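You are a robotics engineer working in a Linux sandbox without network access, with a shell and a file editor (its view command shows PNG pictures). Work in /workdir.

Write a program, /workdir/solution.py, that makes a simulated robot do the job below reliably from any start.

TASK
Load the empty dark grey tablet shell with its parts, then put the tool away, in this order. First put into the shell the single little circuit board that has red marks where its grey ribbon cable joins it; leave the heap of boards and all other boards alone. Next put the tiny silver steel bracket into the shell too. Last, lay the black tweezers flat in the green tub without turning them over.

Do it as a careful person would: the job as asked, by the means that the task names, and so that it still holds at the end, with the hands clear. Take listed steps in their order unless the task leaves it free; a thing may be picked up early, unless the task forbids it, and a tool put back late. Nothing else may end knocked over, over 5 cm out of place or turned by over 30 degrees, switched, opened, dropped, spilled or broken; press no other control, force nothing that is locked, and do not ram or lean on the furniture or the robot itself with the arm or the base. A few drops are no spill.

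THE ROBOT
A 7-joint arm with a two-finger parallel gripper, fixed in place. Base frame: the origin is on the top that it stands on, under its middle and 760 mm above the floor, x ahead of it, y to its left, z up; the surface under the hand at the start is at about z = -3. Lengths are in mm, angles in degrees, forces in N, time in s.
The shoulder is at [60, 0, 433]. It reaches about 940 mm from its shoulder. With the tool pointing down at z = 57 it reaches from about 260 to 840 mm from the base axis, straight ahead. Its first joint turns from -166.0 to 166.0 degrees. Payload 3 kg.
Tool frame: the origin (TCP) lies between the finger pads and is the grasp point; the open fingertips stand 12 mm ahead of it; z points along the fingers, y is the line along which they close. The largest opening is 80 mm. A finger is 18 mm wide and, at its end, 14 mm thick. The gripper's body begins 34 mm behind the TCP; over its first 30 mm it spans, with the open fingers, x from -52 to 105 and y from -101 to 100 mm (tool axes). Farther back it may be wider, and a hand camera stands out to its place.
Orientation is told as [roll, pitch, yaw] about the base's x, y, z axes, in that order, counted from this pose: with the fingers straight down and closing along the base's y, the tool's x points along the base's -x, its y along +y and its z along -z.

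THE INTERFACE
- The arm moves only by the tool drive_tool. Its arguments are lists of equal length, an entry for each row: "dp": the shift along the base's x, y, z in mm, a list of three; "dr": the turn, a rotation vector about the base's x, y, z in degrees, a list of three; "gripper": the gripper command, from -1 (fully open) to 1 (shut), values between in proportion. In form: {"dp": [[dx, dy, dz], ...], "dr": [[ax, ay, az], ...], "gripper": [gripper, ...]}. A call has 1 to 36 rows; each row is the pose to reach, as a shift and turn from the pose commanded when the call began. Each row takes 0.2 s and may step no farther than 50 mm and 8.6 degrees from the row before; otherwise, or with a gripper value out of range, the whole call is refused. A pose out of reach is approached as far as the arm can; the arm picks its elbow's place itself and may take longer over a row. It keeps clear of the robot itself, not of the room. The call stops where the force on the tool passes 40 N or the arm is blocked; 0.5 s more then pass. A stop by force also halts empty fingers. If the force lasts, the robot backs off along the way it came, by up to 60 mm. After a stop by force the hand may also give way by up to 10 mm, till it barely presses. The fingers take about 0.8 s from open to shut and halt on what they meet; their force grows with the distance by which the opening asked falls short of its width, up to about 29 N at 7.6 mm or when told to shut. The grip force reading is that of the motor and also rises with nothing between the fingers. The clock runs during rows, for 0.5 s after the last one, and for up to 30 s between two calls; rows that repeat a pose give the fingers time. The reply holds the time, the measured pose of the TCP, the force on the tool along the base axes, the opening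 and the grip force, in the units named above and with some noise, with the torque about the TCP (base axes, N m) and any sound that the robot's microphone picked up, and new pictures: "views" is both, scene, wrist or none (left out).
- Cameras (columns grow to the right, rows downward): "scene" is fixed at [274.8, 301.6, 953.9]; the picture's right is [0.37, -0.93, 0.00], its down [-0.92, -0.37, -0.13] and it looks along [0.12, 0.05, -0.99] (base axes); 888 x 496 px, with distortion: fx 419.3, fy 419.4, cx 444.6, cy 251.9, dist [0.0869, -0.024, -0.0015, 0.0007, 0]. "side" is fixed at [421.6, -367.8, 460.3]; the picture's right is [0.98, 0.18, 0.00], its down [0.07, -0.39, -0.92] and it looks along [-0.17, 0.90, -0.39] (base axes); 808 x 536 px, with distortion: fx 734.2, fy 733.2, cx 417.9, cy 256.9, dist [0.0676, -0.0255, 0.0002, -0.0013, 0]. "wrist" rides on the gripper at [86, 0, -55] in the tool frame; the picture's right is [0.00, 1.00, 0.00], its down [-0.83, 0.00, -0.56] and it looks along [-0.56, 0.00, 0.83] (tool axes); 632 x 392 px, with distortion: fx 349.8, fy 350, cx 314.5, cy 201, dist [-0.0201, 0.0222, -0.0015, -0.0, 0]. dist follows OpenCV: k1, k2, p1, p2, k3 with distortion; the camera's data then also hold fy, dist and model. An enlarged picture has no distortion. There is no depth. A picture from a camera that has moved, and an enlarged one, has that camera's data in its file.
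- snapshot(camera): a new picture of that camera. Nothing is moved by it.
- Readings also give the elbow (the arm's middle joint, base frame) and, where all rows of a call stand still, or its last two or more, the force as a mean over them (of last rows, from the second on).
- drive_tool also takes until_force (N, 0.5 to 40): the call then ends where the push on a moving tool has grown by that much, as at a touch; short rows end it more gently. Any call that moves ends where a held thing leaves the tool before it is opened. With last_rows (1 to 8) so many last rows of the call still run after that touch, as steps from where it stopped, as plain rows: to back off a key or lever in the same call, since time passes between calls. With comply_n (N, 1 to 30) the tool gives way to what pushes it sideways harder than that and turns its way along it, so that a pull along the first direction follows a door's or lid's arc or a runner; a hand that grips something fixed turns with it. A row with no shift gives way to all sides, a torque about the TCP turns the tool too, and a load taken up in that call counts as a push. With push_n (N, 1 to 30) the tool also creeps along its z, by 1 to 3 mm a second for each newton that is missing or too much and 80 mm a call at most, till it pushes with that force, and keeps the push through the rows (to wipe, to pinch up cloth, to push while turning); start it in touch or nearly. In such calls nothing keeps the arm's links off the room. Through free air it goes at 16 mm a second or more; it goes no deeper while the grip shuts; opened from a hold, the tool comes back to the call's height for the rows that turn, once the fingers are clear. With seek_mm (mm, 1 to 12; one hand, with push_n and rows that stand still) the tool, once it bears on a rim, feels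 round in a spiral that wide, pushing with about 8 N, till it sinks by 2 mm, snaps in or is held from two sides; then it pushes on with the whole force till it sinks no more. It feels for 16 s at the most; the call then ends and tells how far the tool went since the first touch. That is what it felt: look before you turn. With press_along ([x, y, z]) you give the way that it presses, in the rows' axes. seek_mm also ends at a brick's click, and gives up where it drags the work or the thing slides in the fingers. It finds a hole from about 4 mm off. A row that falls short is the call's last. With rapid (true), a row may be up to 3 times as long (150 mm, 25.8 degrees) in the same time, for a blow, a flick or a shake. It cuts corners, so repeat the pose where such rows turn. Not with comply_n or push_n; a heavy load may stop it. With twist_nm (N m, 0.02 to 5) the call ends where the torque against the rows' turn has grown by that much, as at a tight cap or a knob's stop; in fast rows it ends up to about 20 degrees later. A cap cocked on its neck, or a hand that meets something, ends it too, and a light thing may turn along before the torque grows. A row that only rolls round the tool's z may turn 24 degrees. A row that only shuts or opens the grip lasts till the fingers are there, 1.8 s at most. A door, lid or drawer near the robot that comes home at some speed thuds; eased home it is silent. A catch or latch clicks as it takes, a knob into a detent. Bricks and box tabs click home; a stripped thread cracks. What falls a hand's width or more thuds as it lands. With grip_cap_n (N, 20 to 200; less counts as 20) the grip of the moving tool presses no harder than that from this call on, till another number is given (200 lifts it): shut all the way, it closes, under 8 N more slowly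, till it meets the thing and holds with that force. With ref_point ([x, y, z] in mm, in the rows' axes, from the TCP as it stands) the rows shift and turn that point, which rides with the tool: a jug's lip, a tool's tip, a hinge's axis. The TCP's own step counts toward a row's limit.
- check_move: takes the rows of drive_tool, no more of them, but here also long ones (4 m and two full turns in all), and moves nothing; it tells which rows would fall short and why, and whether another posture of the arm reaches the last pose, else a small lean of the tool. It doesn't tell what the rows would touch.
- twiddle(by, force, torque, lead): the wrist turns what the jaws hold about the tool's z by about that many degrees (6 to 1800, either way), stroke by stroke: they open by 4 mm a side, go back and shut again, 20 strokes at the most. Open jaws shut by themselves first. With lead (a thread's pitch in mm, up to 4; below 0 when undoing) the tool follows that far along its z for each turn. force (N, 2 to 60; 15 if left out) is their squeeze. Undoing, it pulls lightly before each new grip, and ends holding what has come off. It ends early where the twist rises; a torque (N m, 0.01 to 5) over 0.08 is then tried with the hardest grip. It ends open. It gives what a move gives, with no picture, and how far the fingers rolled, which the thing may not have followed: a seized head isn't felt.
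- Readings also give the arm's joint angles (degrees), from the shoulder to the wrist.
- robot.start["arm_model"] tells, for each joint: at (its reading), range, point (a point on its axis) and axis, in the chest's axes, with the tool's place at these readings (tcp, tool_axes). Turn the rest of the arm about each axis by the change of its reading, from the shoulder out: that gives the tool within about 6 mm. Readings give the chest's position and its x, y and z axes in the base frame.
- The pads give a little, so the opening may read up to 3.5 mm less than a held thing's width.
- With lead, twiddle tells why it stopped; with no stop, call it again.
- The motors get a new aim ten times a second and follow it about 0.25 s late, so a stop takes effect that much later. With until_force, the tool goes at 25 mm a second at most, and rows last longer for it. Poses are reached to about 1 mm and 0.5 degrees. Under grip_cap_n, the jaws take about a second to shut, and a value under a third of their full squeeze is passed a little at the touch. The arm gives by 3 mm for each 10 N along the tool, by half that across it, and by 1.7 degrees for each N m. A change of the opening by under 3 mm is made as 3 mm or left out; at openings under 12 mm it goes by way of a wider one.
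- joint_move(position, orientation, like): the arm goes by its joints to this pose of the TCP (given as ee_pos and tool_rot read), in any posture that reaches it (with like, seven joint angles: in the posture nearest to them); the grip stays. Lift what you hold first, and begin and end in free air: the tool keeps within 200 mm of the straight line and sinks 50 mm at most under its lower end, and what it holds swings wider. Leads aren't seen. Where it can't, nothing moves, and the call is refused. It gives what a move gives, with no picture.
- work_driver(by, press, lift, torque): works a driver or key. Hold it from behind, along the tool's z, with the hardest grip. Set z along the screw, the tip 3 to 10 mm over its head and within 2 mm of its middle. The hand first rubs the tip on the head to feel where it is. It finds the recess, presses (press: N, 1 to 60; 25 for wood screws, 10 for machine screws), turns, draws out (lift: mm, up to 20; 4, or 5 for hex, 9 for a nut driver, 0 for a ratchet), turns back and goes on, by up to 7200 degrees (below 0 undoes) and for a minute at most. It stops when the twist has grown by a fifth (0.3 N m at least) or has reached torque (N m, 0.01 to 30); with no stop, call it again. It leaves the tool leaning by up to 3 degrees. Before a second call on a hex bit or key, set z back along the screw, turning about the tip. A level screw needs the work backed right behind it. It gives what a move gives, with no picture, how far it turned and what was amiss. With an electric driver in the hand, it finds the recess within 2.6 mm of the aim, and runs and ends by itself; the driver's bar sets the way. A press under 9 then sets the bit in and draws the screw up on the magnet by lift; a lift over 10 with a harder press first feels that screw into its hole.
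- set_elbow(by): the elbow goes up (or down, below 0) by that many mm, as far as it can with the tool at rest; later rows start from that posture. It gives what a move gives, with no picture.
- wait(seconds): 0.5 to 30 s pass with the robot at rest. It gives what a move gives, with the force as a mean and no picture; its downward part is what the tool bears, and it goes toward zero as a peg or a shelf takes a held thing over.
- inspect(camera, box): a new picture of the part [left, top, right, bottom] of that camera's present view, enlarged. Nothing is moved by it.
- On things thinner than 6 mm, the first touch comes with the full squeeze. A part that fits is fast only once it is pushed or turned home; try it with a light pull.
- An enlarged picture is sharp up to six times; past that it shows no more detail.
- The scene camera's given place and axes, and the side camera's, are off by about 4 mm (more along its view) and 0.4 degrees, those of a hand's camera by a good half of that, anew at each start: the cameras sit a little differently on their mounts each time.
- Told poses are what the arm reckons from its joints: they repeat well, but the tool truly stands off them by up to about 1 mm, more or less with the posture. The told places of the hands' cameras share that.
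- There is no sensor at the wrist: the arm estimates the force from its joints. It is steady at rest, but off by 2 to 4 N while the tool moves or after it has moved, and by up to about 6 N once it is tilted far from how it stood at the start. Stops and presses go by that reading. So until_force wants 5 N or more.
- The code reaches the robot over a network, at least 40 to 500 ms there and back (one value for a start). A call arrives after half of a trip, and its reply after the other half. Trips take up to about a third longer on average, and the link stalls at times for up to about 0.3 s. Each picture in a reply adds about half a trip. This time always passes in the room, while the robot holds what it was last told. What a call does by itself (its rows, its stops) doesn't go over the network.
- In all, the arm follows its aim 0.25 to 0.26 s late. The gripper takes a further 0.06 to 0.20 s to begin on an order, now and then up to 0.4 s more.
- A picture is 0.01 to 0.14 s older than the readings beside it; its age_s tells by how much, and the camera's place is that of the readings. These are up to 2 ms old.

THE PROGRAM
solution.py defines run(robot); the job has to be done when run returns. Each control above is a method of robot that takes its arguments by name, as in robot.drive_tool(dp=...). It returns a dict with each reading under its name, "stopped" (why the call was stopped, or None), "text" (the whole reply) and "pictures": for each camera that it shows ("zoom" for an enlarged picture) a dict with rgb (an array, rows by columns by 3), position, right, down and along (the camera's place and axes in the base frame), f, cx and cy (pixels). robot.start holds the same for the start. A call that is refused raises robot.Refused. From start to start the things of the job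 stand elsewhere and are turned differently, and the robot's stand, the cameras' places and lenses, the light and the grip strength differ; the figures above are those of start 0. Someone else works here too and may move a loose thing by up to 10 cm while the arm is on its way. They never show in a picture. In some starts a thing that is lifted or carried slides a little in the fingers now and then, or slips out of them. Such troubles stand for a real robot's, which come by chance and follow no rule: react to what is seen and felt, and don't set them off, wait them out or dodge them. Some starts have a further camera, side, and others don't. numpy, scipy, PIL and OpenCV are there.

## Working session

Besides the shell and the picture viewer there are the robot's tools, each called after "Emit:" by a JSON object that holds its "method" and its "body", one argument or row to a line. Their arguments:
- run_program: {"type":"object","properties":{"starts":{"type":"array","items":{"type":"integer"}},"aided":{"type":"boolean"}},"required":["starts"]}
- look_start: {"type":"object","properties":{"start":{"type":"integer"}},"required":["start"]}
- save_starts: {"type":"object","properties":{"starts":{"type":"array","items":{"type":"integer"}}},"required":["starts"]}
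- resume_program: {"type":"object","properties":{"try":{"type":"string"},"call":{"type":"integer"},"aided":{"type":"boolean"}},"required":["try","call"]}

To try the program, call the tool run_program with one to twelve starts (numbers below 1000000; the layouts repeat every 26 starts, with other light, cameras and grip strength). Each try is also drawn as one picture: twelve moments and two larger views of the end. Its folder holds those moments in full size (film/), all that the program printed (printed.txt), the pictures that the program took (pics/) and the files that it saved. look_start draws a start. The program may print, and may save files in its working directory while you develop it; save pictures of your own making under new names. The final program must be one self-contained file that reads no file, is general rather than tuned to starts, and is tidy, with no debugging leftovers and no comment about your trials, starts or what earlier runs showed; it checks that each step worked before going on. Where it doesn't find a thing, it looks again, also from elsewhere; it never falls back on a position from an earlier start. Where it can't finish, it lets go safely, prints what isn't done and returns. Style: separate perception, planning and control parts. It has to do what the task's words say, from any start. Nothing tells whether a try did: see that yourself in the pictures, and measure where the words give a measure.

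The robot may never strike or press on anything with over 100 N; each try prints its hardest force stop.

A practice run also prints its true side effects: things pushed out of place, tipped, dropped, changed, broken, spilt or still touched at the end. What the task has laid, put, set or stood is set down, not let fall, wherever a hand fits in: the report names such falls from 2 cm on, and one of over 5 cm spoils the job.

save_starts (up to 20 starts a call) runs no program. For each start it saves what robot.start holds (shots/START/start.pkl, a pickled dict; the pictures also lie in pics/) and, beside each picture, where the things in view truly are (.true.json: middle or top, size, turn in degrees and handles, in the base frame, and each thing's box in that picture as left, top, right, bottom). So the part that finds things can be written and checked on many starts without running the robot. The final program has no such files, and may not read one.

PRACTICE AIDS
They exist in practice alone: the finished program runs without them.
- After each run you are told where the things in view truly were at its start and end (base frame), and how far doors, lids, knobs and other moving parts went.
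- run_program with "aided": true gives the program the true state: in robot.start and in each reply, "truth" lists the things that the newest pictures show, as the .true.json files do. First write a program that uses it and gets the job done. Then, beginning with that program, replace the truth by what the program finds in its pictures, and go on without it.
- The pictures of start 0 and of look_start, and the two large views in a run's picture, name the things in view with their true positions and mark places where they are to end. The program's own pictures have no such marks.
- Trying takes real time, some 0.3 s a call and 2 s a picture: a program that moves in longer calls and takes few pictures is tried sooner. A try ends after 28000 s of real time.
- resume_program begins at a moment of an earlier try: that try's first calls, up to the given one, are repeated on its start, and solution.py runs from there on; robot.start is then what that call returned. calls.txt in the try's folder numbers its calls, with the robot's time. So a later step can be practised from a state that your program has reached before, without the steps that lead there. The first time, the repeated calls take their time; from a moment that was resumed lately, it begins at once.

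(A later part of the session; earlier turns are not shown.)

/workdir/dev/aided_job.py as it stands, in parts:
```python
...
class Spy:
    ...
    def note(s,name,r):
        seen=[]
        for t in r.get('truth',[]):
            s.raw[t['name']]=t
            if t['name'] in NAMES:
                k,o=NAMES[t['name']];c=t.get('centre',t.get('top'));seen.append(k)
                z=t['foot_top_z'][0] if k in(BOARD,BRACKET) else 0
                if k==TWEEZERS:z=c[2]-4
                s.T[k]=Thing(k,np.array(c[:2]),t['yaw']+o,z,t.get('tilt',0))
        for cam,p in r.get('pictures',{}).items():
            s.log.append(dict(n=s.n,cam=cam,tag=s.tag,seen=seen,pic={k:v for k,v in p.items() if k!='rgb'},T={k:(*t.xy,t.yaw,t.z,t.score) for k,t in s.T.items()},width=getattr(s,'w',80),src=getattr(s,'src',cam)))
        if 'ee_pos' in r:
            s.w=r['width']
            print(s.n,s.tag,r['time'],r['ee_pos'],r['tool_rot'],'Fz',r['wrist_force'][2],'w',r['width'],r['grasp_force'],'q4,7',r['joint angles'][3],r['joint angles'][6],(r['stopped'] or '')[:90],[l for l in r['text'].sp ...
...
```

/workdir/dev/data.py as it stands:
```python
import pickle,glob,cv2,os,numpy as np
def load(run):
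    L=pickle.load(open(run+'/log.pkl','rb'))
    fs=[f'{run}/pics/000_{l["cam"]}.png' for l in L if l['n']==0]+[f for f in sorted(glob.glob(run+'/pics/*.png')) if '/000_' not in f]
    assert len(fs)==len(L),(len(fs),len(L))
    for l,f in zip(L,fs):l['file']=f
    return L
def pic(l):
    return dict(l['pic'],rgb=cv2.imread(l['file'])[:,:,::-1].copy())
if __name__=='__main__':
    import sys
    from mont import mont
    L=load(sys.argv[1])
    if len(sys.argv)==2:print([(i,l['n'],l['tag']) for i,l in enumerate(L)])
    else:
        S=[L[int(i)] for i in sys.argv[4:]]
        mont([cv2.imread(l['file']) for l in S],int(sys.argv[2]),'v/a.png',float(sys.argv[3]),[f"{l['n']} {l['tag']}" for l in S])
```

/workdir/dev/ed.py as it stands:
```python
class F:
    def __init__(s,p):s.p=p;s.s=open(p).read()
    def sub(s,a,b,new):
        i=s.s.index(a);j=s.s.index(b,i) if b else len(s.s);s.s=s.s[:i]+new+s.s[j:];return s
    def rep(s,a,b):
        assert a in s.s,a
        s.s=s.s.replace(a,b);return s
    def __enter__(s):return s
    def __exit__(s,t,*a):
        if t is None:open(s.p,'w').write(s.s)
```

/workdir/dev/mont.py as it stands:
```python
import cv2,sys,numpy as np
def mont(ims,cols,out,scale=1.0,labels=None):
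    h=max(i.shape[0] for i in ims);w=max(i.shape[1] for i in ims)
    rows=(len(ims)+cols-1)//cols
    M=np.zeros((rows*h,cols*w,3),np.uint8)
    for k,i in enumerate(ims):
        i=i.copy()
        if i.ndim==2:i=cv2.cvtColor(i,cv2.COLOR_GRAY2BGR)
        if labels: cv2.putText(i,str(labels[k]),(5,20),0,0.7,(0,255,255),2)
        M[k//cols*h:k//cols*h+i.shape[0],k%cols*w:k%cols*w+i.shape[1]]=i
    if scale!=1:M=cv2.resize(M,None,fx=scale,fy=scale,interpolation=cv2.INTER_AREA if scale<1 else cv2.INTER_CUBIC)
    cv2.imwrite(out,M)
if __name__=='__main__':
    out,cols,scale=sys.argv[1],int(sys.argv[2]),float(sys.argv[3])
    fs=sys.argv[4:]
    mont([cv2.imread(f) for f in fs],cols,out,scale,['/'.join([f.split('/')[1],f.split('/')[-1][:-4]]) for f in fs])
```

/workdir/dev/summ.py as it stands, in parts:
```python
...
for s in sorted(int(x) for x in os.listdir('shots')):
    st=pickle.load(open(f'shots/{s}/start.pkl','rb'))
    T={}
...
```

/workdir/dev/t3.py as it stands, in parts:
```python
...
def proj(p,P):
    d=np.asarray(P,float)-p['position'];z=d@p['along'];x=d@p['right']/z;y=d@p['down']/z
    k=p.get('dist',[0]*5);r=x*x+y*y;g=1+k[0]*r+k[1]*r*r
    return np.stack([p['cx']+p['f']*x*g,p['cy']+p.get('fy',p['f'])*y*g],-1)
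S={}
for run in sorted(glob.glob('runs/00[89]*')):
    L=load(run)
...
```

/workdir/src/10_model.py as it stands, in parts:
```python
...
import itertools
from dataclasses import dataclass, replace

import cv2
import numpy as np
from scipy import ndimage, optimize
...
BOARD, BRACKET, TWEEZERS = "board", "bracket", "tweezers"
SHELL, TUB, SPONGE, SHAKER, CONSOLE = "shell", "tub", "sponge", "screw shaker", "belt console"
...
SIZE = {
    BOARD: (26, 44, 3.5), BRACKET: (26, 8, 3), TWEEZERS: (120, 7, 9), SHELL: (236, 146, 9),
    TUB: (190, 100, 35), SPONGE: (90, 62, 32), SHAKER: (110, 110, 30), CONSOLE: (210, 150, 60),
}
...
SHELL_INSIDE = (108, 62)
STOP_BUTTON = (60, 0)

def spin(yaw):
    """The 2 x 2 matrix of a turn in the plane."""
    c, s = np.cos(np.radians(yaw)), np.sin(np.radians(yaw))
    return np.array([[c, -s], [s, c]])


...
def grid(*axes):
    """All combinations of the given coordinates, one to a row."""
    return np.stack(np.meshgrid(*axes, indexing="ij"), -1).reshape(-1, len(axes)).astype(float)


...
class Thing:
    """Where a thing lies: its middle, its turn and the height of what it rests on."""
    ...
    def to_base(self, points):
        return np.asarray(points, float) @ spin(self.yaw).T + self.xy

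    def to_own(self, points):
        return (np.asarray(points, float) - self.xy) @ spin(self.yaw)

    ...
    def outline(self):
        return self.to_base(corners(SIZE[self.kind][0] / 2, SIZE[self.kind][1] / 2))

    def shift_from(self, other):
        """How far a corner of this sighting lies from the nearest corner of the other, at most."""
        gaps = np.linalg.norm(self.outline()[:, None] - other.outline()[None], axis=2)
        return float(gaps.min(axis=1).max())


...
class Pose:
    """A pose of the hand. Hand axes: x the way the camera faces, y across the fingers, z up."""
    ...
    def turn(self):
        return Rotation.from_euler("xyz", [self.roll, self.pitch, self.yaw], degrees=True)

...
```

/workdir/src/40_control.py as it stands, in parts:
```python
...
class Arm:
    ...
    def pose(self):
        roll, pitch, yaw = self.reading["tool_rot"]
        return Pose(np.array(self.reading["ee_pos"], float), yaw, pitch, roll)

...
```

View /workdir/v/a.png

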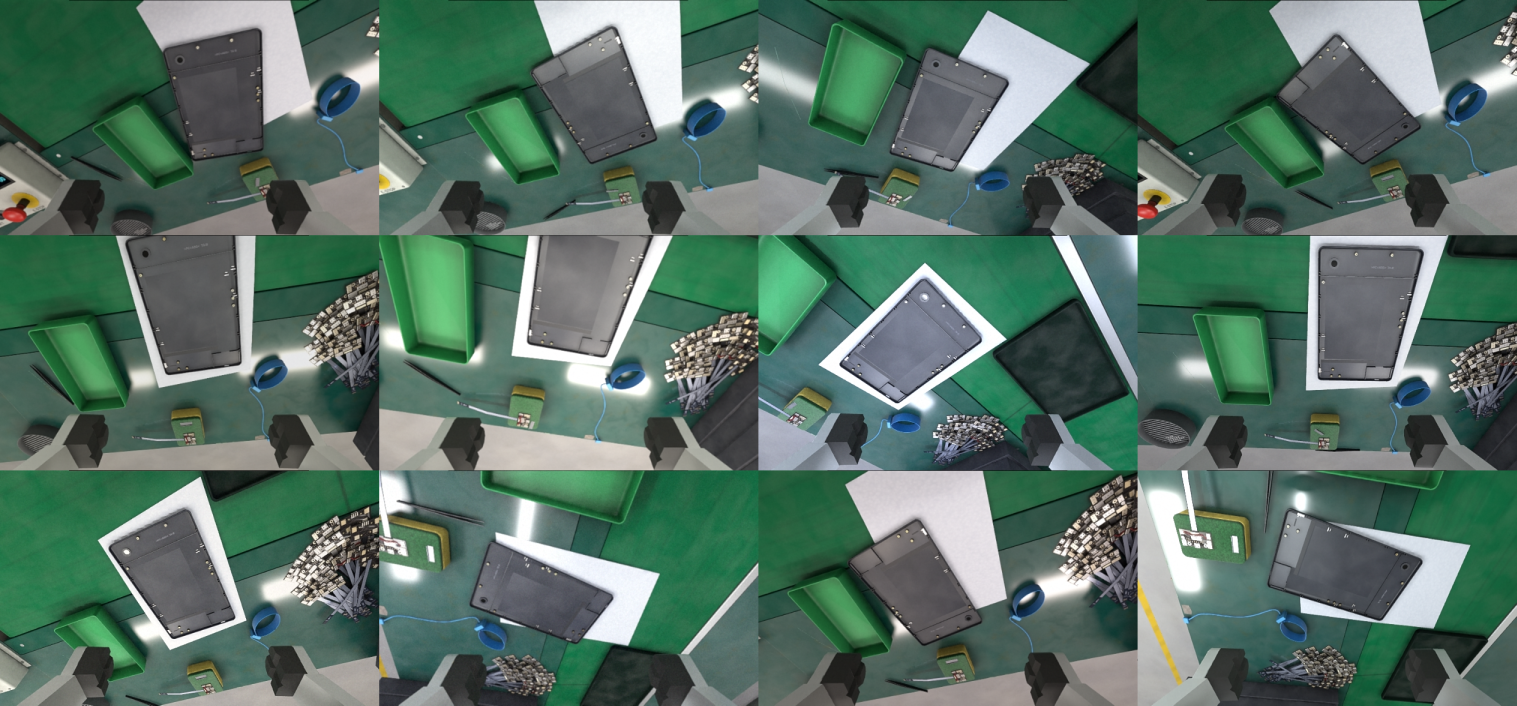

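```bash
cd /workdir && cat > src/20_picture.py <<'E'
# ======================================================================================
# Perception
# ======================================================================================

PAD_EDGES = np.array([[-9, 10.5, -10], [-9, 10.5, 6.4], [-9, 1.5, 14.5]])   # hand axes, y from the pad's face
FINGER_HULL = np.vstack([grid([-10, 10], [-3, 17], [-14, 5]), grid([-13, 13], [-3, 34], [22])])


class Picture:
    """A camera's picture with its geometry. `offset` corrects the camera's told place."""

    def __init__(self, data, offset=0.0):
        self.rgb = np.asarray(data["rgb"], np.float32)
        self.usable = np.ones(self.rgb.shape[:2], np.float32)
        self.usable[:2] = 0
        self.place = np.asarray(data["position"], float) + offset
        self.axes = np.array([data["right"], data["down"], data["along"]], float)
        self.focal = np.array([data["f"], data.get("fy", data["f"])], float)
        self.centre = np.array([data["cx"], data["cy"]], float)
        self.distortion = np.asarray(data.get("dist", np.zeros(5)), float)

    def project(self, points):
        """The pixels at which points appear; far off the picture for those out of view."""
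        local = (np.asarray(points, float) - self.place) @ self.axes.T
        x, y = (np.clip(local[..., i] / np.maximum(local[..., 2], 1e-6), -1.5, 1.5) for i in (0, 1))
        k1, k2, p1, p2, k3 = self.distortion
        r2 = x * x + y * y
        gain = 1 + r2 * (k1 + r2 * (k2 + r2 * k3))
        bent = np.stack([x * gain + 2 * p1 * x * y + p2 * (r2 + 2 * x * x),
                         y * gain + 2 * p2 * x * y + p1 * (r2 + 2 * y * y)], axis=-1)
        return bent * self.focal + self.centre

    def aim(self):
        """The spot of the bench in the middle of the picture."""
        return (self.place - self.axes[2] * self.place[2] / self.axes[2, 2])[:2]

    def hide(self, points):
        """Marks the part of the picture that a body with these corners covers as unusable."""
        cv2.fillConvexPoly(self.usable, cv2.convexHull(self.project(points).astype(np.int32)), 0)

    def from_above(self, middle, z, cells, cell):
        """The level plane at z as seen from straight above (rows along y), and which cells show it."""
        x, y = np.meshgrid(*(middle[i] + cell * np.arange(-cells, cells + 1) for i in (0, 1)))
        pixels = self.project(np.dstack([x, y, np.full_like(x, z)])).astype(np.float32)
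        rgb = cv2.remap(self.rgb, pixels, None, cv2.INTER_LINEAR, borderMode=cv2.BORDER_REPLICATE)
        return rgb, cv2.remap(self.usable, pixels, None, cv2.INTER_NEAREST)


def on_fingers(points, pose, opening):
    """Points given for one finger, in the base frame for each of the two."""
    return [pose.turn.apply((points + [0, opening / 2, 0]) * [1, side, 1]) + pose.at for side in (1, -1)]


def find_mount_error(data, pose, opening):
    """How far the wrist camera sits from its told place, in hand axes, from where it shows the pads."""
    picture = Picture(data)
    light = np.log(picture.rgb.mean(axis=2) + 20)
    pads, seen = on_fingers(PAD_EDGES, pose, opening), []
    for pad in pads:
        upper, corner, lower = picture.project(pad)
        wedge = np.zeros((61, 61), np.float32)
        cv2.fillConvexPoly(wedge, np.int32([4 * (upper - corner), (0, 0), 4 * (lower - corner)]) + 30, 1)
        edges = ndimage.gaussian_filter(wedge, 3) - ndimage.gaussian_filter(wedge, 0.8)
        match = cv2.filter2D(light, -1, edges - np.abs(edges) * edges.sum() / np.abs(edges).sum())
        rows, columns = np.indices(match.shape)
        match[np.hypot(columns - corner[0], rows - corner[1]) > 32] = -np.inf
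        seen.append(np.unravel_index(match.argmax(), match.shape)[::-1])

    def misfit(error):
        return (picture.project([pad[1] - pose.turn.apply(error) for pad in pads]) - seen).ravel()

    fit = optimize.least_squares(misfit, np.zeros(3))
    return fit.x if np.abs(fit.fun).max() < 5 else np.zeros(3)


E
cat src/10_model.py src/20_picture.py src/30_plan.py src/40_control.py > sol.py
cat >> dev/data.py <<'E'
E
cat > dev/ds.py <<'E'
import sys,glob,pickle,json;sys.path.insert(0,'.');sys.path.insert(0,'dev')
from sol import *
from data import load,pic
from mont import mont
def hand(p):
    C=np.array([p['right'],p['down'],p['along']]).T
    s=pickle.load(open('shots/0/start.pkl','rb')) if not hasattr(hand,'M') else None
    if s:
        w=s['pictures']['wrist'];R0=Rotation.from_euler('xyz',s['tool_rot'],degrees=True).as_matrix()
        hand.M=R0.T@np.array([w['right'],w['down'],w['along']]).T;hand.o=R0.T@(np.array(w['position'])-s['ee_pos'])
    R=Rotation.from_matrix(C@np.linalg.inv(hand.M));r,pi,y=R.as_euler('xyz',degrees=True)
    return Pose(np.array(p['position'])-R.apply(hand.o),y,pi,r)
def items(pattern='runs/0*',tags=None,cams=('wrist',)):
    for run in sorted(glob.glob(pattern)):
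        try:L=load(run)
        except Exception as e:continue
        w=[l for l in L if l['cam']=='wrist'][0];err=find_mount_error(pic(w),hand(w['pic']),80)
        for l in L:
            if l['cam'] not in cams or (tags and not any(t in l['tag'] for t in tags)):continue
            if l['cam']=='wrist':
                h=hand(l['pic']);P=Picture(pic(l),h.turn.apply(err));l['hand']=h
                for f in on_fingers(FINGER_HULL,h,l['width']):P.hide(f)
            else:P=Picture(pic(l))
            l['err']=err;l['name']=run[5:].replace('_start','s')+':'+str(l['n'])
            yield l,P,{k:Thing(k,np.array(v[:2]),v[2],v[3],v[4]) for k,v in l['T'].items()}
def patch(P,t,z,hx,hy,cell):
    x,y=np.meshgrid(np.arange(-hx,hx+1e-6,cell),np.arange(hy,-hy-1e-6,-cell))
    xy=t.to_base(np.dstack([x,y]));px=P.project(np.dstack([xy,np.full_like(x,z)])).astype(np.float32)
    return cv2.remap(P.rgb,px,None,cv2.INTER_CUBIC).clip(0,255).astype(np.uint8)[:,:,::-1].copy()
E
cat > dev/t4.py <<'E'
from ds import *
E=[]
for s in range(26):
    st=pickle.load(open(f'shots/{s}/start.pkl','rb'));r,p,y=st['tool_rot']
    E.append(find_mount_error(st['pictures']['wrist'],Pose(np.array(st['ee_pos']),y,p,r),80))
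E=np.array(E);print(E.mean(0).round(2),E.std(0).round(2),np.abs(E).max(0).round(2),(E==0).all(1).sum())
ims=[]
for l,P,T in items('runs/00[89]*',['low board','close board']):
    if l['n']>12:continue
    im=patch(P,T[BOARD],34,20,28,.22)
    cv2.rectangle(im,(int(7/.22),int(6/.22)),(int(33/.22),int(50/.22)),(255,255,0),1);ims.append(im)
mont(ims,8,'v/a.png')
E
python3 dev/t4.py
```

```text
[-1.78  1.85  0.81] [2.05 1.24 2.13] [6.73 4.55 4.47] 0
```

View /workdir/v/a.png

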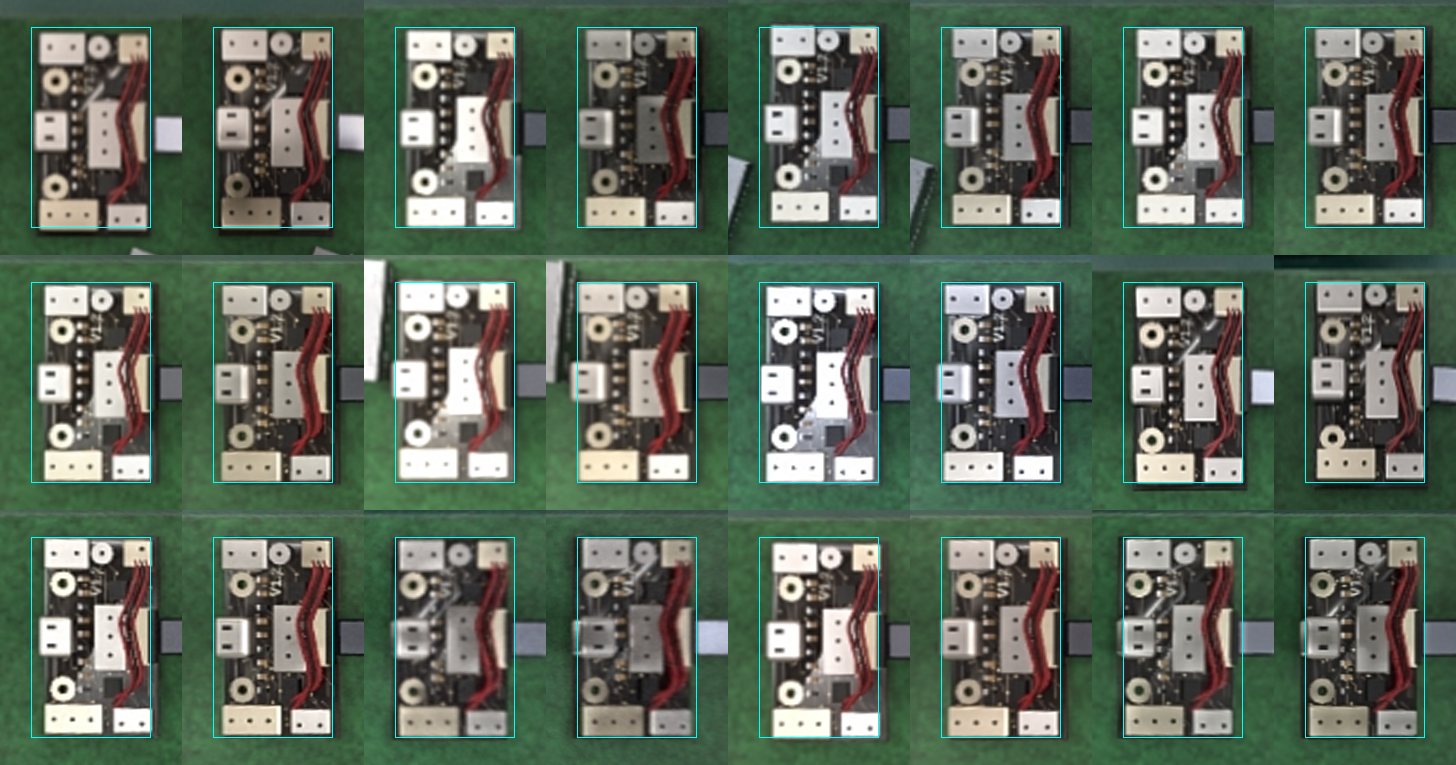

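```bash
cd /workdir && cat > dev/t4.py <<'E'
from ds import *
ims=[]
for l,P,T in items('runs/00[89]*',['low bracket','close bracket','done bracket']):
    t=T[BRACKET];im=patch(P,t,max(t.z,0)+1.5,19,9,.22)
    for x in(6,32):
      for y in(5,13):cv2.circle(im,(int(x/.22),int(y/.22)),1,(0,0,255),-1)
    ims.append(im)
mont(ims,9,'v/b.png')
ims=[]
for l,P,T in items('runs/00[89]*',['close tw']):
    t=T[TWEEZERS];im=patch(P,t,4.5,68,10,.27)
    ims.append(im)
mont(ims,3,'v/c.png')
ims=[]
for l,P,T in items('runs/00[89]*',['close board']):
    t=T[SPONGE];im=patch(P,t,32,60,45,.47)
    cv2.rectangle(im,(int(15/.47),int(14/.47)),(int(105/.47),int(76/.47)),(255,255,0),1);ims.append(im)
mont(ims[:12],6,'v/d.png')
I=[cv2.imread(f'v/{c}.png') for c in'bcd'];w=max(i.shape[1] for i in I)
cv2.imwrite('v/a.png',np.vstack([np.pad(i,((0,0),(0,w-i.shape[1]),(0,0))) for i in I]))
E
python3 dev/t4.py
```

```text
(no output)
```

View /workdir/v/a.png

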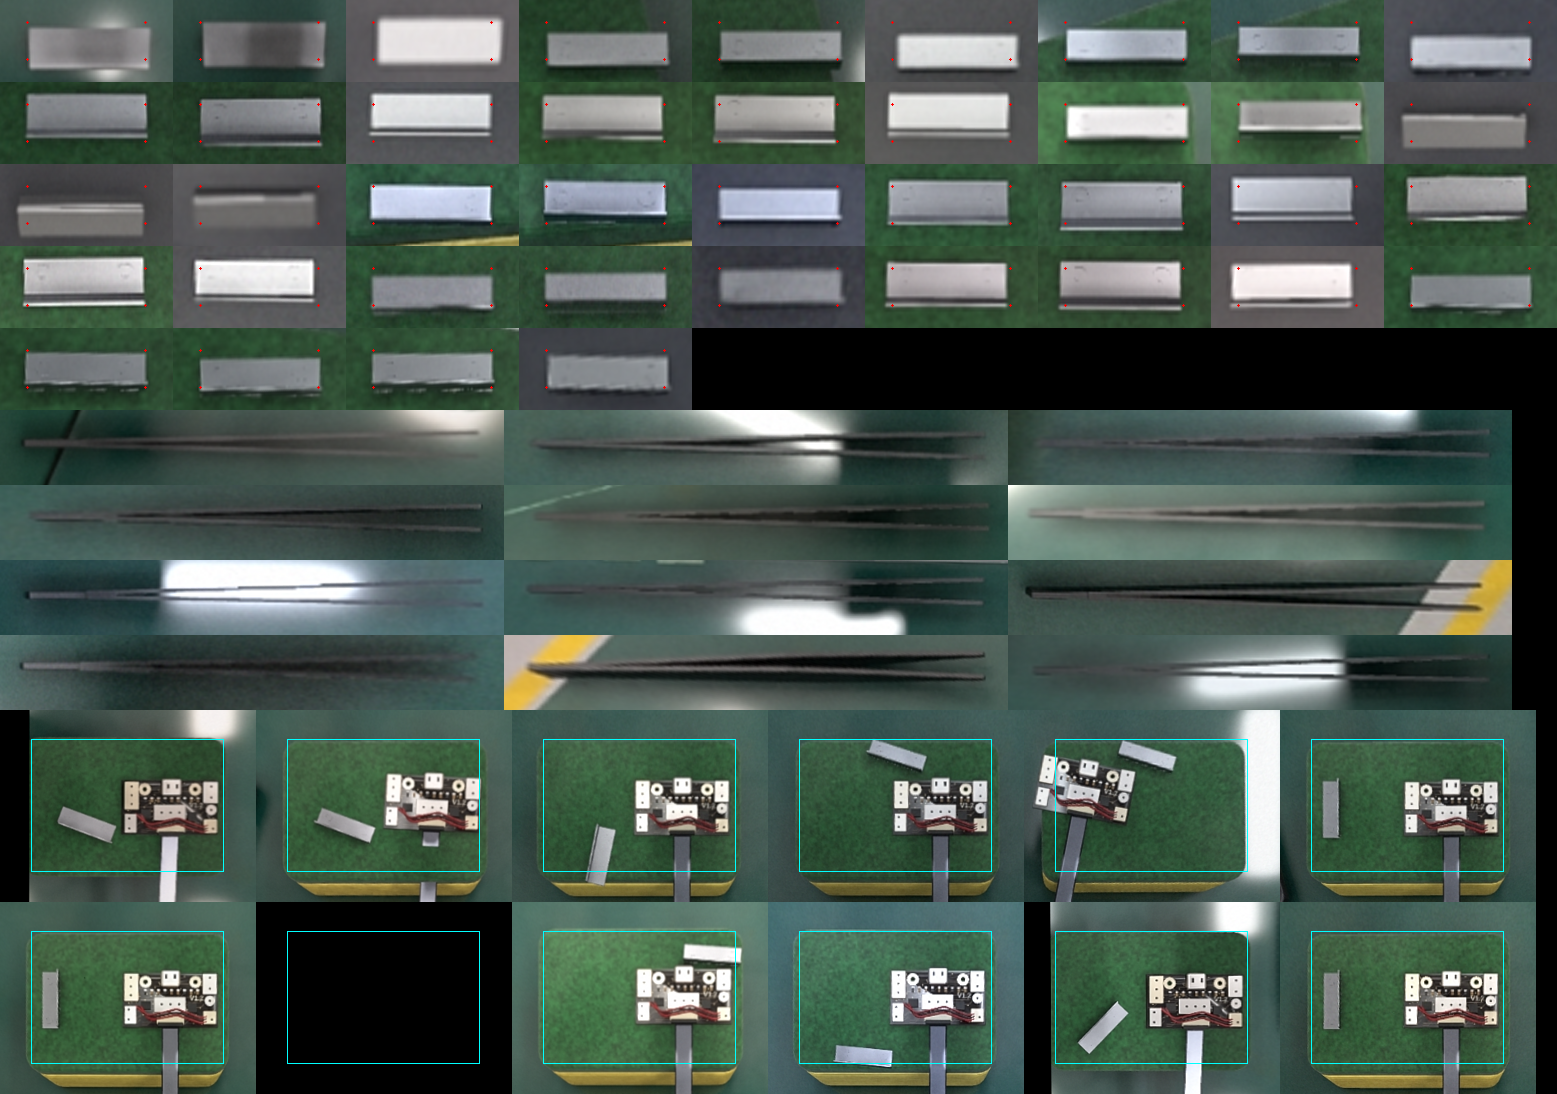

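```bash
cd /workdir && cat > dev/t4.py <<'E'
from ds import *
A=[];B=[];C=[]
def gridded(im,cell,step=50):
    h,w=im.shape[:2]
    for k in range(-6,7):
        for j in range(-6,7):cv2.circle(im,(int(w/2+k*step/cell),int(h/2+j*step/cell)),2 if k==j==0 else 1,(255,0,255),-1)
    return im
for l,P,T in items('runs/00[89]*',['survey','start'],('wrist','side')):
    n=l['name']
    if n in('008s2:6','009s39:6'):
        t=Thing(CONSOLE,T[BOARD].to_base([445,-251]),T[BOARD].yaw+180);A.append(gridded(patch(P,t,58,190,140,1.),1.))
    if n=='009s43:6':B.append(gridded(patch(P,T[SHAKER],30,70,70,.5),.5))
    if n=='009s32:4':B.append(gridded(patch(P,T[TUB],35,110,70,.5),.5))
    if n in('009s32:4','009s51:4'):C.append(gridded(patch(P,T[SHELL],9,130,85,.5),.5))
    if n in('009s43:6',):D=patch(P,T[TWEEZERS],4.5,65,12,.28)
    if n in('009s42:4',):D2=patch(P,T[TWEEZERS],4.5,65,12,.28);print(T[TWEEZERS].to_own(P.place[:2]),P.place[2])
    if n in('009s49:4',):D3=patch(P,T[TWEEZERS],4.5,65,12,.28);print(T[TWEEZERS].to_own(P.place[:2]),P.place[2])
C.append(np.vstack([D,D2,D3]))
def row(I):h=max(i.shape[0] for i in I);return np.hstack([np.pad(i,((0,h-i.shape[0]),(0,0),(0,0))) for i in I])
I=[row(A+B),row(C)];w=max(i.shape[1] for i in I)
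cv2.imwrite('v/a.png',np.vstack([np.pad(i,((0,0),(0,w-i.shape[1]),(0,0))) for i in I]))
E
python3 dev/t4.py
```

```text
[  31.3171193  -381.98040173] 325.28157531317703
[154.66461598 126.13329645] 324.49899988656404
```

View /workdir/v/a.png

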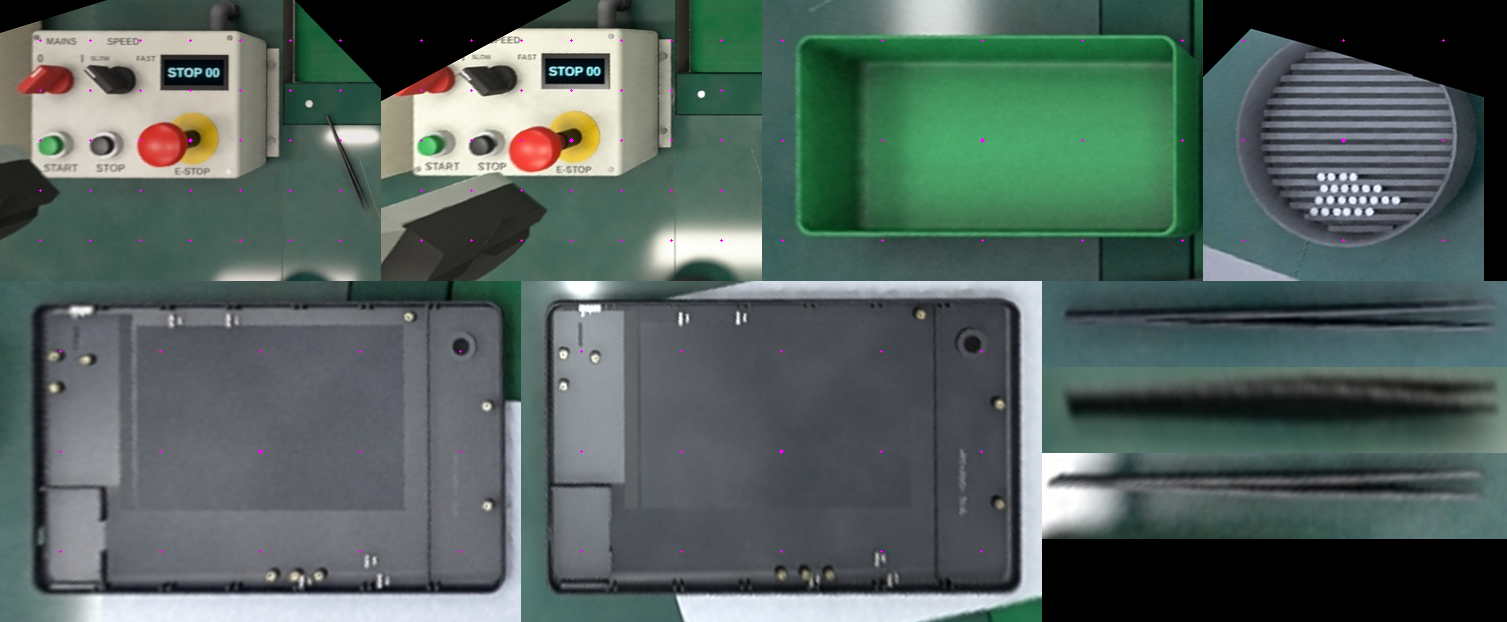

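```bash
cd /workdir && python3 - <<'E'
import sys;sys.path.insert(0,'dev')
from ed import F
with F('src/10_model.py') as f:
    f.rep("SPONGE: (90, 62, 32), SHAKER: (110, 110, 30), CONSOLE: (210, 150, 60)","SPONGE: (92, 67, 32), SHAKER: (110, 110, 30), CONSOLE: (208, 146, 58)")
    f.rep("STOP_BUTTON = (60, 0)","STOP_BUTTON = (56, -36)")
    f.rep("from dataclasses import dataclass, replace\n","from dataclasses import dataclass, replace\nfrom functools import cached_property\nfrom typing import Callable\n")
E
cat > src/21_find.py <<'E'
def ramp(values, zero, one):
    return np.clip((values - zero) / (one - zero), 0, 1)


class Cues:
    """What each cell of a view from above looks like. Colours are told as shares from 0 to 1."""

    def __init__(self, rgb, shown, cell):
        self.shown, self.cell = shown, cell
        red, self.light, blue = np.log(rgb + 8).transpose(2, 0, 1).copy()
        self.over_red, self.over_blue = self.light - red, self.light - blue     # the lead of green

    @cached_property
    def neutral(self):
        return ramp(np.abs(self.over_red), 0.18, 0.09) * ramp(np.abs(self.over_blue + 0.04), 0.24, 0.14)

    @cached_property
    def dark_grey(self):
        return self.neutral * ramp(self.light, 5.2, 5.0) * ramp(self.light, 3.5, 4.0)

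    @cached_property
    def cream(self):
        return ramp(self.light, 5.0, 5.2) * ramp(self.over_red, 0.12, 0.06) * (1 - self.yellow)

    @cached_property
    def tub_green(self):
        hue = self.over_blue - 0.65 * self.over_red
        return ramp(self.over_red, 0.4, 0.5) * ramp(hue, -0.17, -0.09) * ramp(self.light, 3.7, 4.1)

    @cached_property
    def sponge_green(self):
        hue = self.over_blue - 0.85 * self.over_red
        return ramp(self.over_blue, 0.14, 0.22) * ramp(hue, -0.14, -0.07) * ramp(self.over_red, 0.1, 0.2)

    @cached_property
    def yellow(self):
        return ramp(self.over_blue, 0.3, 0.5) * ramp(np.abs(self.over_red + 0.1), 0.3, 0.2)

    @cached_property
    def red(self):
        return ramp(self.over_red + np.maximum(self.over_blue, 0), -0.05, -0.35)

    @cached_property
    def edge(self):
        size = 2 * max(1, round(1.5 / self.cell)) + 1
        layers = cv2.GaussianBlur(np.dstack([self.light, 2 * self.over_red, 2 * self.over_blue]), (3, 3), 0.7)
        steps = cv2.morphologyEx(layers, cv2.MORPH_GRADIENT, np.ones((size, size))).max(axis=2)
        return ramp(steps, 0.15, 0.6)

    @cached_property
    def steel(self):
        return np.minimum(self.light, 5.3) - np.clip(self.over_red, 0, 0.5) - np.clip(self.over_blue, 0, 0.4)

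    @cached_property
    def black(self):
        return -np.minimum(self.light, 5.0) - np.clip(self.over_red, 0, 0.3) * 1.5 - ramp(self.light, 4.7, 5.1) * 0.3


class Boxes:
    """Means of a cue over a box, for a thing with the given turn at each spot of a square grid."""

    def __init__(self, cues, yaw, spots):
        self.cues, self.cell, self.spots = cues, cues.cell, spots
        self.middle = len(cues.shown) // 2
        self.turn = cv2.getRotationMatrix2D((self.middle, self.middle), yaw, 1)
        self.turned, self.means = {}, {}

    def _sum(self, cue, size):
        if cue not in self.turned:
            layer = getattr(self.cues, cue) * self.cues.shown
            self.turned[cue] = cv2.warpAffine(layer, self.turn, layer.shape)
        return cv2.blur(self.turned[cue], size, anchor=(0, 0))

    def __call__(self, cue, x, y, unseen=np.nan):
        """The box spans x and y in the thing's axes; `unseen` stands in where the picture lacks it."""
        size = tuple(max(1, round(abs(high - low) / self.cell)) for low, high in (x, y))
        key = (cue, size, unseen)
        if key not in self.means:
            share = self._sum("shown", size)
            self.means[key] = np.where(share > 0.5, self._sum(cue, size) / (share + 1e-6), np.float32(unseen))
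        left, top = (self.middle - self.spots + round((sum(span) / self.cell - cells + 1) / 2)
                     for span, cells in zip((x, y), size))
        return self.means[key][top:top + 2 * self.spots + 1, left:left + 2 * self.spots + 1]


def borders(kind, inner, outer, share=0.8):
    """Strips along the four sides of a thing, between two distances from its outline."""
    a, b = SIZE[kind][0] / 2, SIZE[kind][1] / 2
    return ([((s * (a + inner), s * (a + outer)), (-share * b, share * b)) for s in (1, -1)]
            + [((-share * a, share * a), (s * (b + inner), s * (b + outer))) for s in (1, -1)])


def mean(maps):
    maps = list(maps)
    return sum(maps) / len(maps)


def rate_slab(box, kind, colour, beyond):
    """High where a colour fills the thing's outline, ends there in edges and is absent beyond it."""
    fill = mean(box(colour, *strip, unseen=0.5) for strip in borders(kind, -SIZE[kind][1] / 3, 0))
    spill = mean(box(colour, *strip, unseen=0.4) for strip in borders(kind, *beyond))
    edges = mean(box("edge", *strip, unseen=0.3) for strip in borders(kind, -2, 1))
    return (fill - spill) * (0.4 + 0.6 * edges)


def rate_shell(box):
    return rate_slab(box, SHELL, "dark_grey", (0, 16))


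def rate_tub(box):
    return rate_slab(box, TUB, "tub_green", (5, 35))


def rate_sponge(box):
    return rate_slab(box, SPONGE, "sponge_green", (0, 10))


def rate_shaker(box):
    ribs = box("edge", (-32, 32), (-32, 32))
    fill = np.minimum(box("dark_grey", (-52, 52), (-18, 18)), box("dark_grey", (-18, 18), (-52, 52)))
    spill = mean(box("dark_grey", *strip, unseen=0.3) for strip in borders(SHAKER, 0, 25, share=0.5))
    clutter = mean(box("edge", *strip, unseen=0.3) for strip in borders(SHAKER, 5, 30))
    return np.maximum(fill - spill, 0) * ramp(ribs - clutter, 0, 0.4)


def rate_console(box):
    x, y = STOP_BUTTON
    collar = box("yellow", (x - 25, x + 25), (y - 25, y + 25))
    display = 1 - box("cream", (32, 88), (18, 46), unseen=0.5)
    top = mean(box("cream", *strip, unseen=0.6) for strip in borders(CONSOLE, -14, 0))
    return ramp(collar, 0, 0.5) * display * top


BOARD_PADS = [((-12, -2.5), (15.2, 21.5)), ((5.3, 12), (15.6, 21.5)), ((-13, -6.2), (-4.2, 4.2)),
              ((-0.7, 5.5), (-7.5, 7.5)), ((-11.7, 1.1), (-21.5, -15.2)), ((3.5, 12), (-21.4, -15.8))]
BOARD_GAPS = [((-4.5, 5), (8, 15)), ((-4.5, 5), (-15, -8)), ((-6, -1), (-8, 8)),
              ((-13, -5), (4.5, 8)), ((-13, -5), (-8, -4.5))]


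def rate_board(box):
    """Light pads on a dark base, red marks along the ribbon's side, and no other boards around."""
    dark = mean(box("light", *gap) for gap in BOARD_GAPS)
    pads = mean(np.tanh(1.2 * (box("light", *pad) - dark)) for pad in BOARD_PADS)
    marks = np.minimum(box("red", (6, 11), (0, 15)), box("red", (5, 10), (-14, 0)))
    marks = marks - box("red", (-13, 2), (-22, 22))
    clutter = mean(box("edge", *strip, unseen=0.3) for strip in borders(BOARD, 4, 30, share=1.5))
    return np.maximum(pads + 0.3, 0) * np.tanh(4 * marks) * ramp(clutter, 0.6, 0.35)


def rate_bracket(box):
    """An even, colourless bar that stands out from what lies beside it on all sides."""
    halves = [(-12.5, 0), (0, 12.5)]
    inside = [box("steel", half, (-3.5, 3.5)) for half in halves]
    steps = np.array([bar - box("steel", x, y) for bar, half, end in zip(inside, halves, (-1, 1))
                      for x, y in ((half, (4.5, 8)), (half, (-8, -4.5)), ((13 * end, 17 * end), (-3.5, 3.5)))])
    hidden = np.isnan(steps)
    steps = np.tanh(1.5 * np.where(hidden, np.nansum(steps, axis=0) / 6, steps))
    steps *= np.sign(steps.sum(axis=0))
    colourless = box("neutral", (-11, 11), (-2.5, 2.5))
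    return (steps.mean(axis=0) + steps.min(axis=0)) / 2 * colourless * (hidden.sum(axis=0) <= 2)


def rate_tweezers(box):
    """A dark line that widens towards the tips and does not go on beyond its two ends."""
    def ridge(start, end, half):
        line = box("black", (start, end), (-half, half))
        flanks = [box("black", (start, end), (side * (half + 2), side * (half + 6))) for side in (-1, 1)]
        return np.tanh(3 * (line - np.fmax(*flanks)))

    parts = np.array([ridge(x, x + 20, half) for x, half in zip(range(-60, 60, 20), (1.5, 1.5, 2.5, 2.5, 3.5, 3.5))])
    beyond = np.fmax(np.fmax(ridge(-84, -64, 1.5), ridge(64, 84, 1.5)), 0)
    return 0.7 * parts.mean(axis=0) + 0.3 * parts.min(axis=0) - 0.6 * beyond


@dataclass(frozen=True)
class Pattern:
    """How a kind of thing is found: the plane that it is seen in, and cell and angle steps, coarse to fine."""
    rate: Callable
    height: float
    extent: float
    period: float
    levels: tuple
    enough: float


PATTERNS = {
    BOARD: Pattern(rate_board, 2.0, 58, 360, ((1.5, 10), (0.8, 3), (0.4, 1)), 0.4),
    BRACKET: Pattern(rate_bracket, 1.0, 19, 180, ((1.3, 12), (0.7, 4), (0.35, 1.3)), 0.3),
    TWEEZERS: Pattern(rate_tweezers, 4.5, 86, 180, ((1.7, 3), (0.9, 1)), 0.3),
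    SHELL: Pattern(rate_shell, 8.0, 150, 180, ((6, 6), (2.5, 2), (1.2, 0.7)), 0.45),
    TUB: Pattern(rate_tub, 35.0, 140, 180, ((5, 6), (2.5, 2), (1.2, 0.7)), 0.4),
    SPONGE: Pattern(rate_sponge, 32.0, 66, 180, ((3.5, 10), (1.5, 3), (0.8, 1)), 0.3),
    SHAKER: Pattern(rate_shaker, 25.0, 100, 90, ((2.5, 45), (2, 45)), 0.3),
    CONSOLE: Pattern(rate_console, 58.0, 130, 360, ((6, 8), (3, 2.5)), 0.4),
}


def best_spots(picture, guess, radius, yaws, cell, count):
    """For each turn, the best few places for the thing within a radius around the guess; best first."""
    pattern, spots = PATTERNS[guess.kind], int(np.ceil(radius / cell))
    cues = Cues(*picture.from_above(guess.xy, guess.z + pattern.height,
                                    spots + int(pattern.extent / cell) + 3, cell), cell)
    outside = np.hypot(*(np.indices((2 * spots + 1,) * 2) - spots)) > spots + 0.5
    found = []
    for yaw in yaws:
        scores = np.nan_to_num(pattern.rate(Boxes(cues, float(yaw), spots)), nan=-1).astype(np.float32)
        scores[outside] = -1
        for _ in range(count):
            _, score, _, spot = cv2.minMaxLoc(scores)
            xy = guess.xy + spin(yaw) @ (np.array(spot) - spots) * cell
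            found.append(replace(guess, xy=xy, yaw=float(yaw), score=score))
            cv2.circle(scores, spot, int(pattern.extent / 2 / cell), -1, -1)
    return sorted(found, key=lambda thing: -thing.score)


def sightings(picture, kind, middle, radius, z=0.0, plausible=lambda thing: True):
    """The likeliest places of a thing that rests at height z within a radius around a spot; best first."""
    pattern = PATTERNS[kind]
    cell, step = pattern.levels[0]
    guess, distinct = Thing(kind, np.asarray(middle, float), 0.0, z), []
    for thing in best_spots(picture, guess, radius, np.arange(0, pattern.period, step), cell, 3):
        if (thing.score > pattern.enough / 3 and plausible(thing)
                and all(thing.shift_from(other) > SIZE[kind][0] / 3 for other in distinct)):
            distinct.append(thing)
    found = distinct[:4]
    for (wider, _), (cell, step) in itertools.pairwise(pattern.levels):
        found = [best_spots(picture, thing, 3 * wider, thing.yaw + step * np.arange(-3, 4), cell, 1)[0]
                 for thing in found]
    return sorted(found, key=lambda thing: -thing.score)


E
cat > dev/mk.sh <<'E'
cat src/1*.py src/2*.py src/3*.py src/4*.py $(ls src/5*.py 2>/dev/null) > sol.py
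E
cat >> dev/ds.py <<'E'
NAMES={'returned board':(BOARD,0),'steel bracket':(BRACKET,0),'tweezers':(TWEEZERS,180),'tablet shell':(SHELL,90),'green pass tub inside':(TUB,90),'screw shaker':(SHAKER,0)}
def fix(T,b):
    T[CONSOLE]=Thing(CONSOLE,b.to_base([501,-287]),b.yaw+180);T.setdefault(SHAKER,Thing(SHAKER,b.to_base([365,-10]),0));return T
def layout(s):
    T={}
    for f in('scene','wrist','side'):
      for t in json.load(open(f'shots/{s}/pics/000_{f}.true.json'))['things']:
        if t['name'] in NAMES:
            k,o=NAMES[t['name']];T[k]=Thing(k,np.array(t.get('centre',t.get('top'))[:2]),t['yaw']+o,32. if k in(BOARD,BRACKET) else 0.)
    b=T[BOARD];T[SPONGE]=Thing(SPONGE,b.to_base([0,-20]),b.yaw+90);return fix(T,b)
def scenes():
    for s in range(26):
        yield dict(name=f'shot{s}',tag='scene',cam='scene'),Picture(pickle.load(open(f'shots/{s}/start.pkl','rb'))['pictures']['scene']),layout(s)
def fixed(*a,**k):
    for l,P,T in items(*a,**k):
        s=T[SPONGE];yield l,P,fix(T,Thing(BOARD,s.to_base([20,0]),s.yaw-90))
def visible(P,t):
    xy=t.to_base(grid(np.linspace(-.5,.5,7),np.linspace(-.5,.5,7))*SIZE[t.kind][:2]);px=P.project(np.c_[xy,np.full(49,t.z+PATTERNS[t.kind].height)]).astype(np.float32)
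    return float(cv2.remap(P.usable,px[None],None,cv2.INTER_NEAREST).mean())
def draw(P,things,cols=((255,255,0),(0,0,255),(255,0,255),(255,0,255),(255,0,255))):
    im=P.rgb.astype(np.uint8)[:,:,::-1].copy()
    for t,c in zip(things,cols):cv2.polylines(im,[P.project(np.c_[t.outline(),np.full(4,t.z+PATTERNS[t.kind].height)]).astype(np.int32)],True,c,1)
    return cv2.resize(im,(632,392),interpolation=cv2.INTER_AREA) if im.shape[1]!=632 else im
E
cat > dev/ev.py <<'E'
from ds import *
import time
def pc(a):return np.percentile(a,[0,5,50,95,100]).round(2) if len(a) else None
def ev(kind,src,radius,tol,show=None):
    good=[];err=[];bad=[];miss=[];ims=[];t0=time.time();n=0
    for l,P,T in src:
        t=T[kind];t=replace(t,z=max(t.z,0));v=visible(P,t);n+=1
        S=sightings(P,kind,P.aim(),radius,t.z,lambda x:np.linalg.norm(x.xy)>280 and np.linalg.norm(x.xy)<1100)
        d=lambda s:np.linalg.norm(s.xy-t.xy) if kind==SHAKER else s.shift_from(t)
        g=[s for s in S if d(s)<tol];b=[s for s in S if d(s)>=tol and (not g or np.linalg.norm(s.xy-t.xy)>SIZE[kind][0]/2 or s.score>g[0].score)]
        if g and v>.9:good.append(g[0].score);err.append(d(g[0]))
        bad.append(b[0].score if b else 0);e=PATTERNS[kind].enough
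        fp=b and b[0].score>e;fn=v>.9 and (not g or g[0].score<e)
        if fp or fn:miss.append(f"{l['name']}{'+%.2f'%b[0].score if fp else ''}{'-%.2f'%(g[0].score if g else 0) if fn else ''}");ims.append(draw(P,[t]+b[:1]))
    print(kind,n,'good',len(good),pc(good),'err',pc(err),'false',pc(bad),f'{(time.time()-t0)/n:.2f}s',len(miss),' '.join(miss[:10]),flush=True)
    if show and ims:mont(ims[:9],3,show,.75,miss[:9])
if __name__=='__main__':
    mode=sys.argv[1]
    for k in sys.argv[2:]:
        k=globals()[k]
        if mode=='scene':ev(k,scenes(),700,30,'v/a.png')
        if mode=='survey':ev(k,fixed('runs/00[89]*',['survey','start','lost']),450,15 if k not in(BOARD,BRACKET) else 7,'v/a.png')
        if mode=='close':ev(k,fixed('runs/00[89]*',['close','done'] if k not in (BOARD,BRACKET,TWEEZERS) else ['close '+k,'low '+k,'done '+k]),160,10 if k not in(BOARD,BRACKET) else 5,'v/a.png')
E
sh dev/mk.sh; export OMP_NUM_THREADS=1 OPENBLAS_NUM_THREADS=1; (python3 dev/ev.py scene SHELL TUB SPONGE SHAKER CONSOLE > v/1.txt 2>&1 &  python3 dev/ev.py survey SHELL TUB SPONGE SHAKER CONSOLE > v/2.txt 2>&1; wait); cat v/1.txt v/2.txt
```

```text
shell 26 good 25 [0.45 0.57 0.77 0.88 0.89] err [ 3.94  4.48  7.55 14.02 15.73] false [0.   0.2  0.29 0.37 0.41] 0.69s 1 shot16-0.00
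tub 26 good 26 [0.45 0.48 0.71 0.8  0.8 ] err [ 0.44  2.11  7.8  14.75 19.74] false [0.   0.   0.   0.32 0.36] 0.70s 0 
sponge 26 good 24 [0.24 0.33 0.49 0.56 0.57] err [ 1.38  2.65  6.82 12.05 14.82] false [0.   0.   0.31 0.56 0.58] 0.58s 17 shot0+0.47 shot2+0.38 shot3+0.56 shot4+0.31 shot6+0.52 shot7+0.58 shot10-0.24 shot11-0.00 shot12-0.00 shot13+0.31
screw shaker 26 good 4 [0.32 0.32 0.37 0.67 0.72] err [ 8.96  9.09 17.25 28.68 29.38] false [0.26 0.28 0.37 0.47 0.52] 0.28s 24 shot0+0.33 shot1+0.44-0.00 shot2+0.40 shot3+0.33-0.00 shot4+0.37 shot5-0.00 shot7+0.52-0.00 shot8+0.35 shot10+0.42-0.00 shot11+0.42-0.00
belt console 26 good 12 [0.4  0.44 0.61 0.76 0.81] err [ 4.69  5.96 10.32 15.59 16.35] false [0.   0.   0.45 0.66 0.69] 0.21s 20 shot0+0.51 shot1-0.00 shot2+0.43 shot3+0.55 shot4+0.46 shot5+0.46 shot7+0.45 shot9+0.69 shot10+0.44-0.00 shot12+0.45-0.00
shell 45 good 17 [0.66 0.73 0.81 0.86 0.88] err [0.76 2.56 5.67 7.34 7.56] false [0.   0.   0.24 0.39 0.44] 0.49s 0 
tub 45 good 13 [0.42 0.47 0.68 0.76 0.79] err [1.96 1.98 3.19 5.62 7.61] false [0.   0.   0.24 0.44 0.53] 0.53s 5 009s35:0+0.43 009s39:4+0.53 009s39:20+0.45 009s46:4+0.41 009s50:4+0.45
sponge 45 good 18 [0.42 0.42 0.49 0.56 0.56] err [ 1.8   2.88  5.92 10.61 11.09] false [0.   0.   0.28 0.54 0.6 ] 0.32s 22 008s2:0+0.53 008s2:4+0.36 008s2:6+0.55 008s8:4+0.44 008s8:6+0.53 009s35:4+0.33 009s39:4+0.43 009s39:6+0.48 009s39:20+0.37 009s42:0+0.50
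screw shaker 45 good 7 [0.23 0.3  0.63 0.74 0.76] err [ 1.05  1.53  3.7  13.63 14.29] false [0.   0.02 0.29 0.57 0.78] 0.12s 25 008s2:6-0.00 008s8:6+0.32-0.23 009s32:4+0.59 009s32:6+0.42 009s32:20+0.38 009s39:4+0.50 009s39:6-0.00 009s39:20+0.34 009s42:0-0.00 009s42:6+0.31-0.00
belt console 45 good 3 [0.62 0.62 0.65 0.8  0.82] err [3.63 3.81 5.39 8.58 8.93] false [0.   0.2  0.39 0.6  0.68] 0.13s 21 008s2:0+0.50 008s2:4+0.60 008s8:0+0.52 008s8:4+0.58 009s32:0+0.58 009s32:6+0.44 009s35:0+0.68 009s35:4+0.60 009s39:0+0.55 009s39:6+0.60
```

```bash
cd /workdir && cat > dev/t4.py <<'E'
from ds import *
ims=[];lab=[]
src=[x for x in scenes() if x[0]['name'] in('shot7','shot11')]+[x for x in fixed('runs/008*',['survey tw'])][:1]
for l,P,T in src:
    S=[sightings(P,k,P.aim(),700,0,lambda x:np.linalg.norm(x.xy)>280 and np.linalg.norm(x.xy)<1100)[:2] for k in(SPONGE,SHAKER)]
    ims.append(draw(P,S[0]+S[1],[(0,0,255)]*2+[(255,0,255)]*2));lab.append(l['name'])
    c=Cues(P.rgb,P.usable,1.5)
    ims.append(cv2.resize((np.dstack([c.dark_grey,c.sponge_green,c.yellow])*255).astype(np.uint8),(632,392)));lab.append('grey sponge yellow')
    ims.append(cv2.resize((np.dstack([c.edge,c.tub_green,c.cream])*255).astype(np.uint8),(632,392)));lab.append('edge tub cream')
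mont(ims,3,'v/a.png',.78,lab)
E
python3 dev/t4.py
```

```text
(no output)
```

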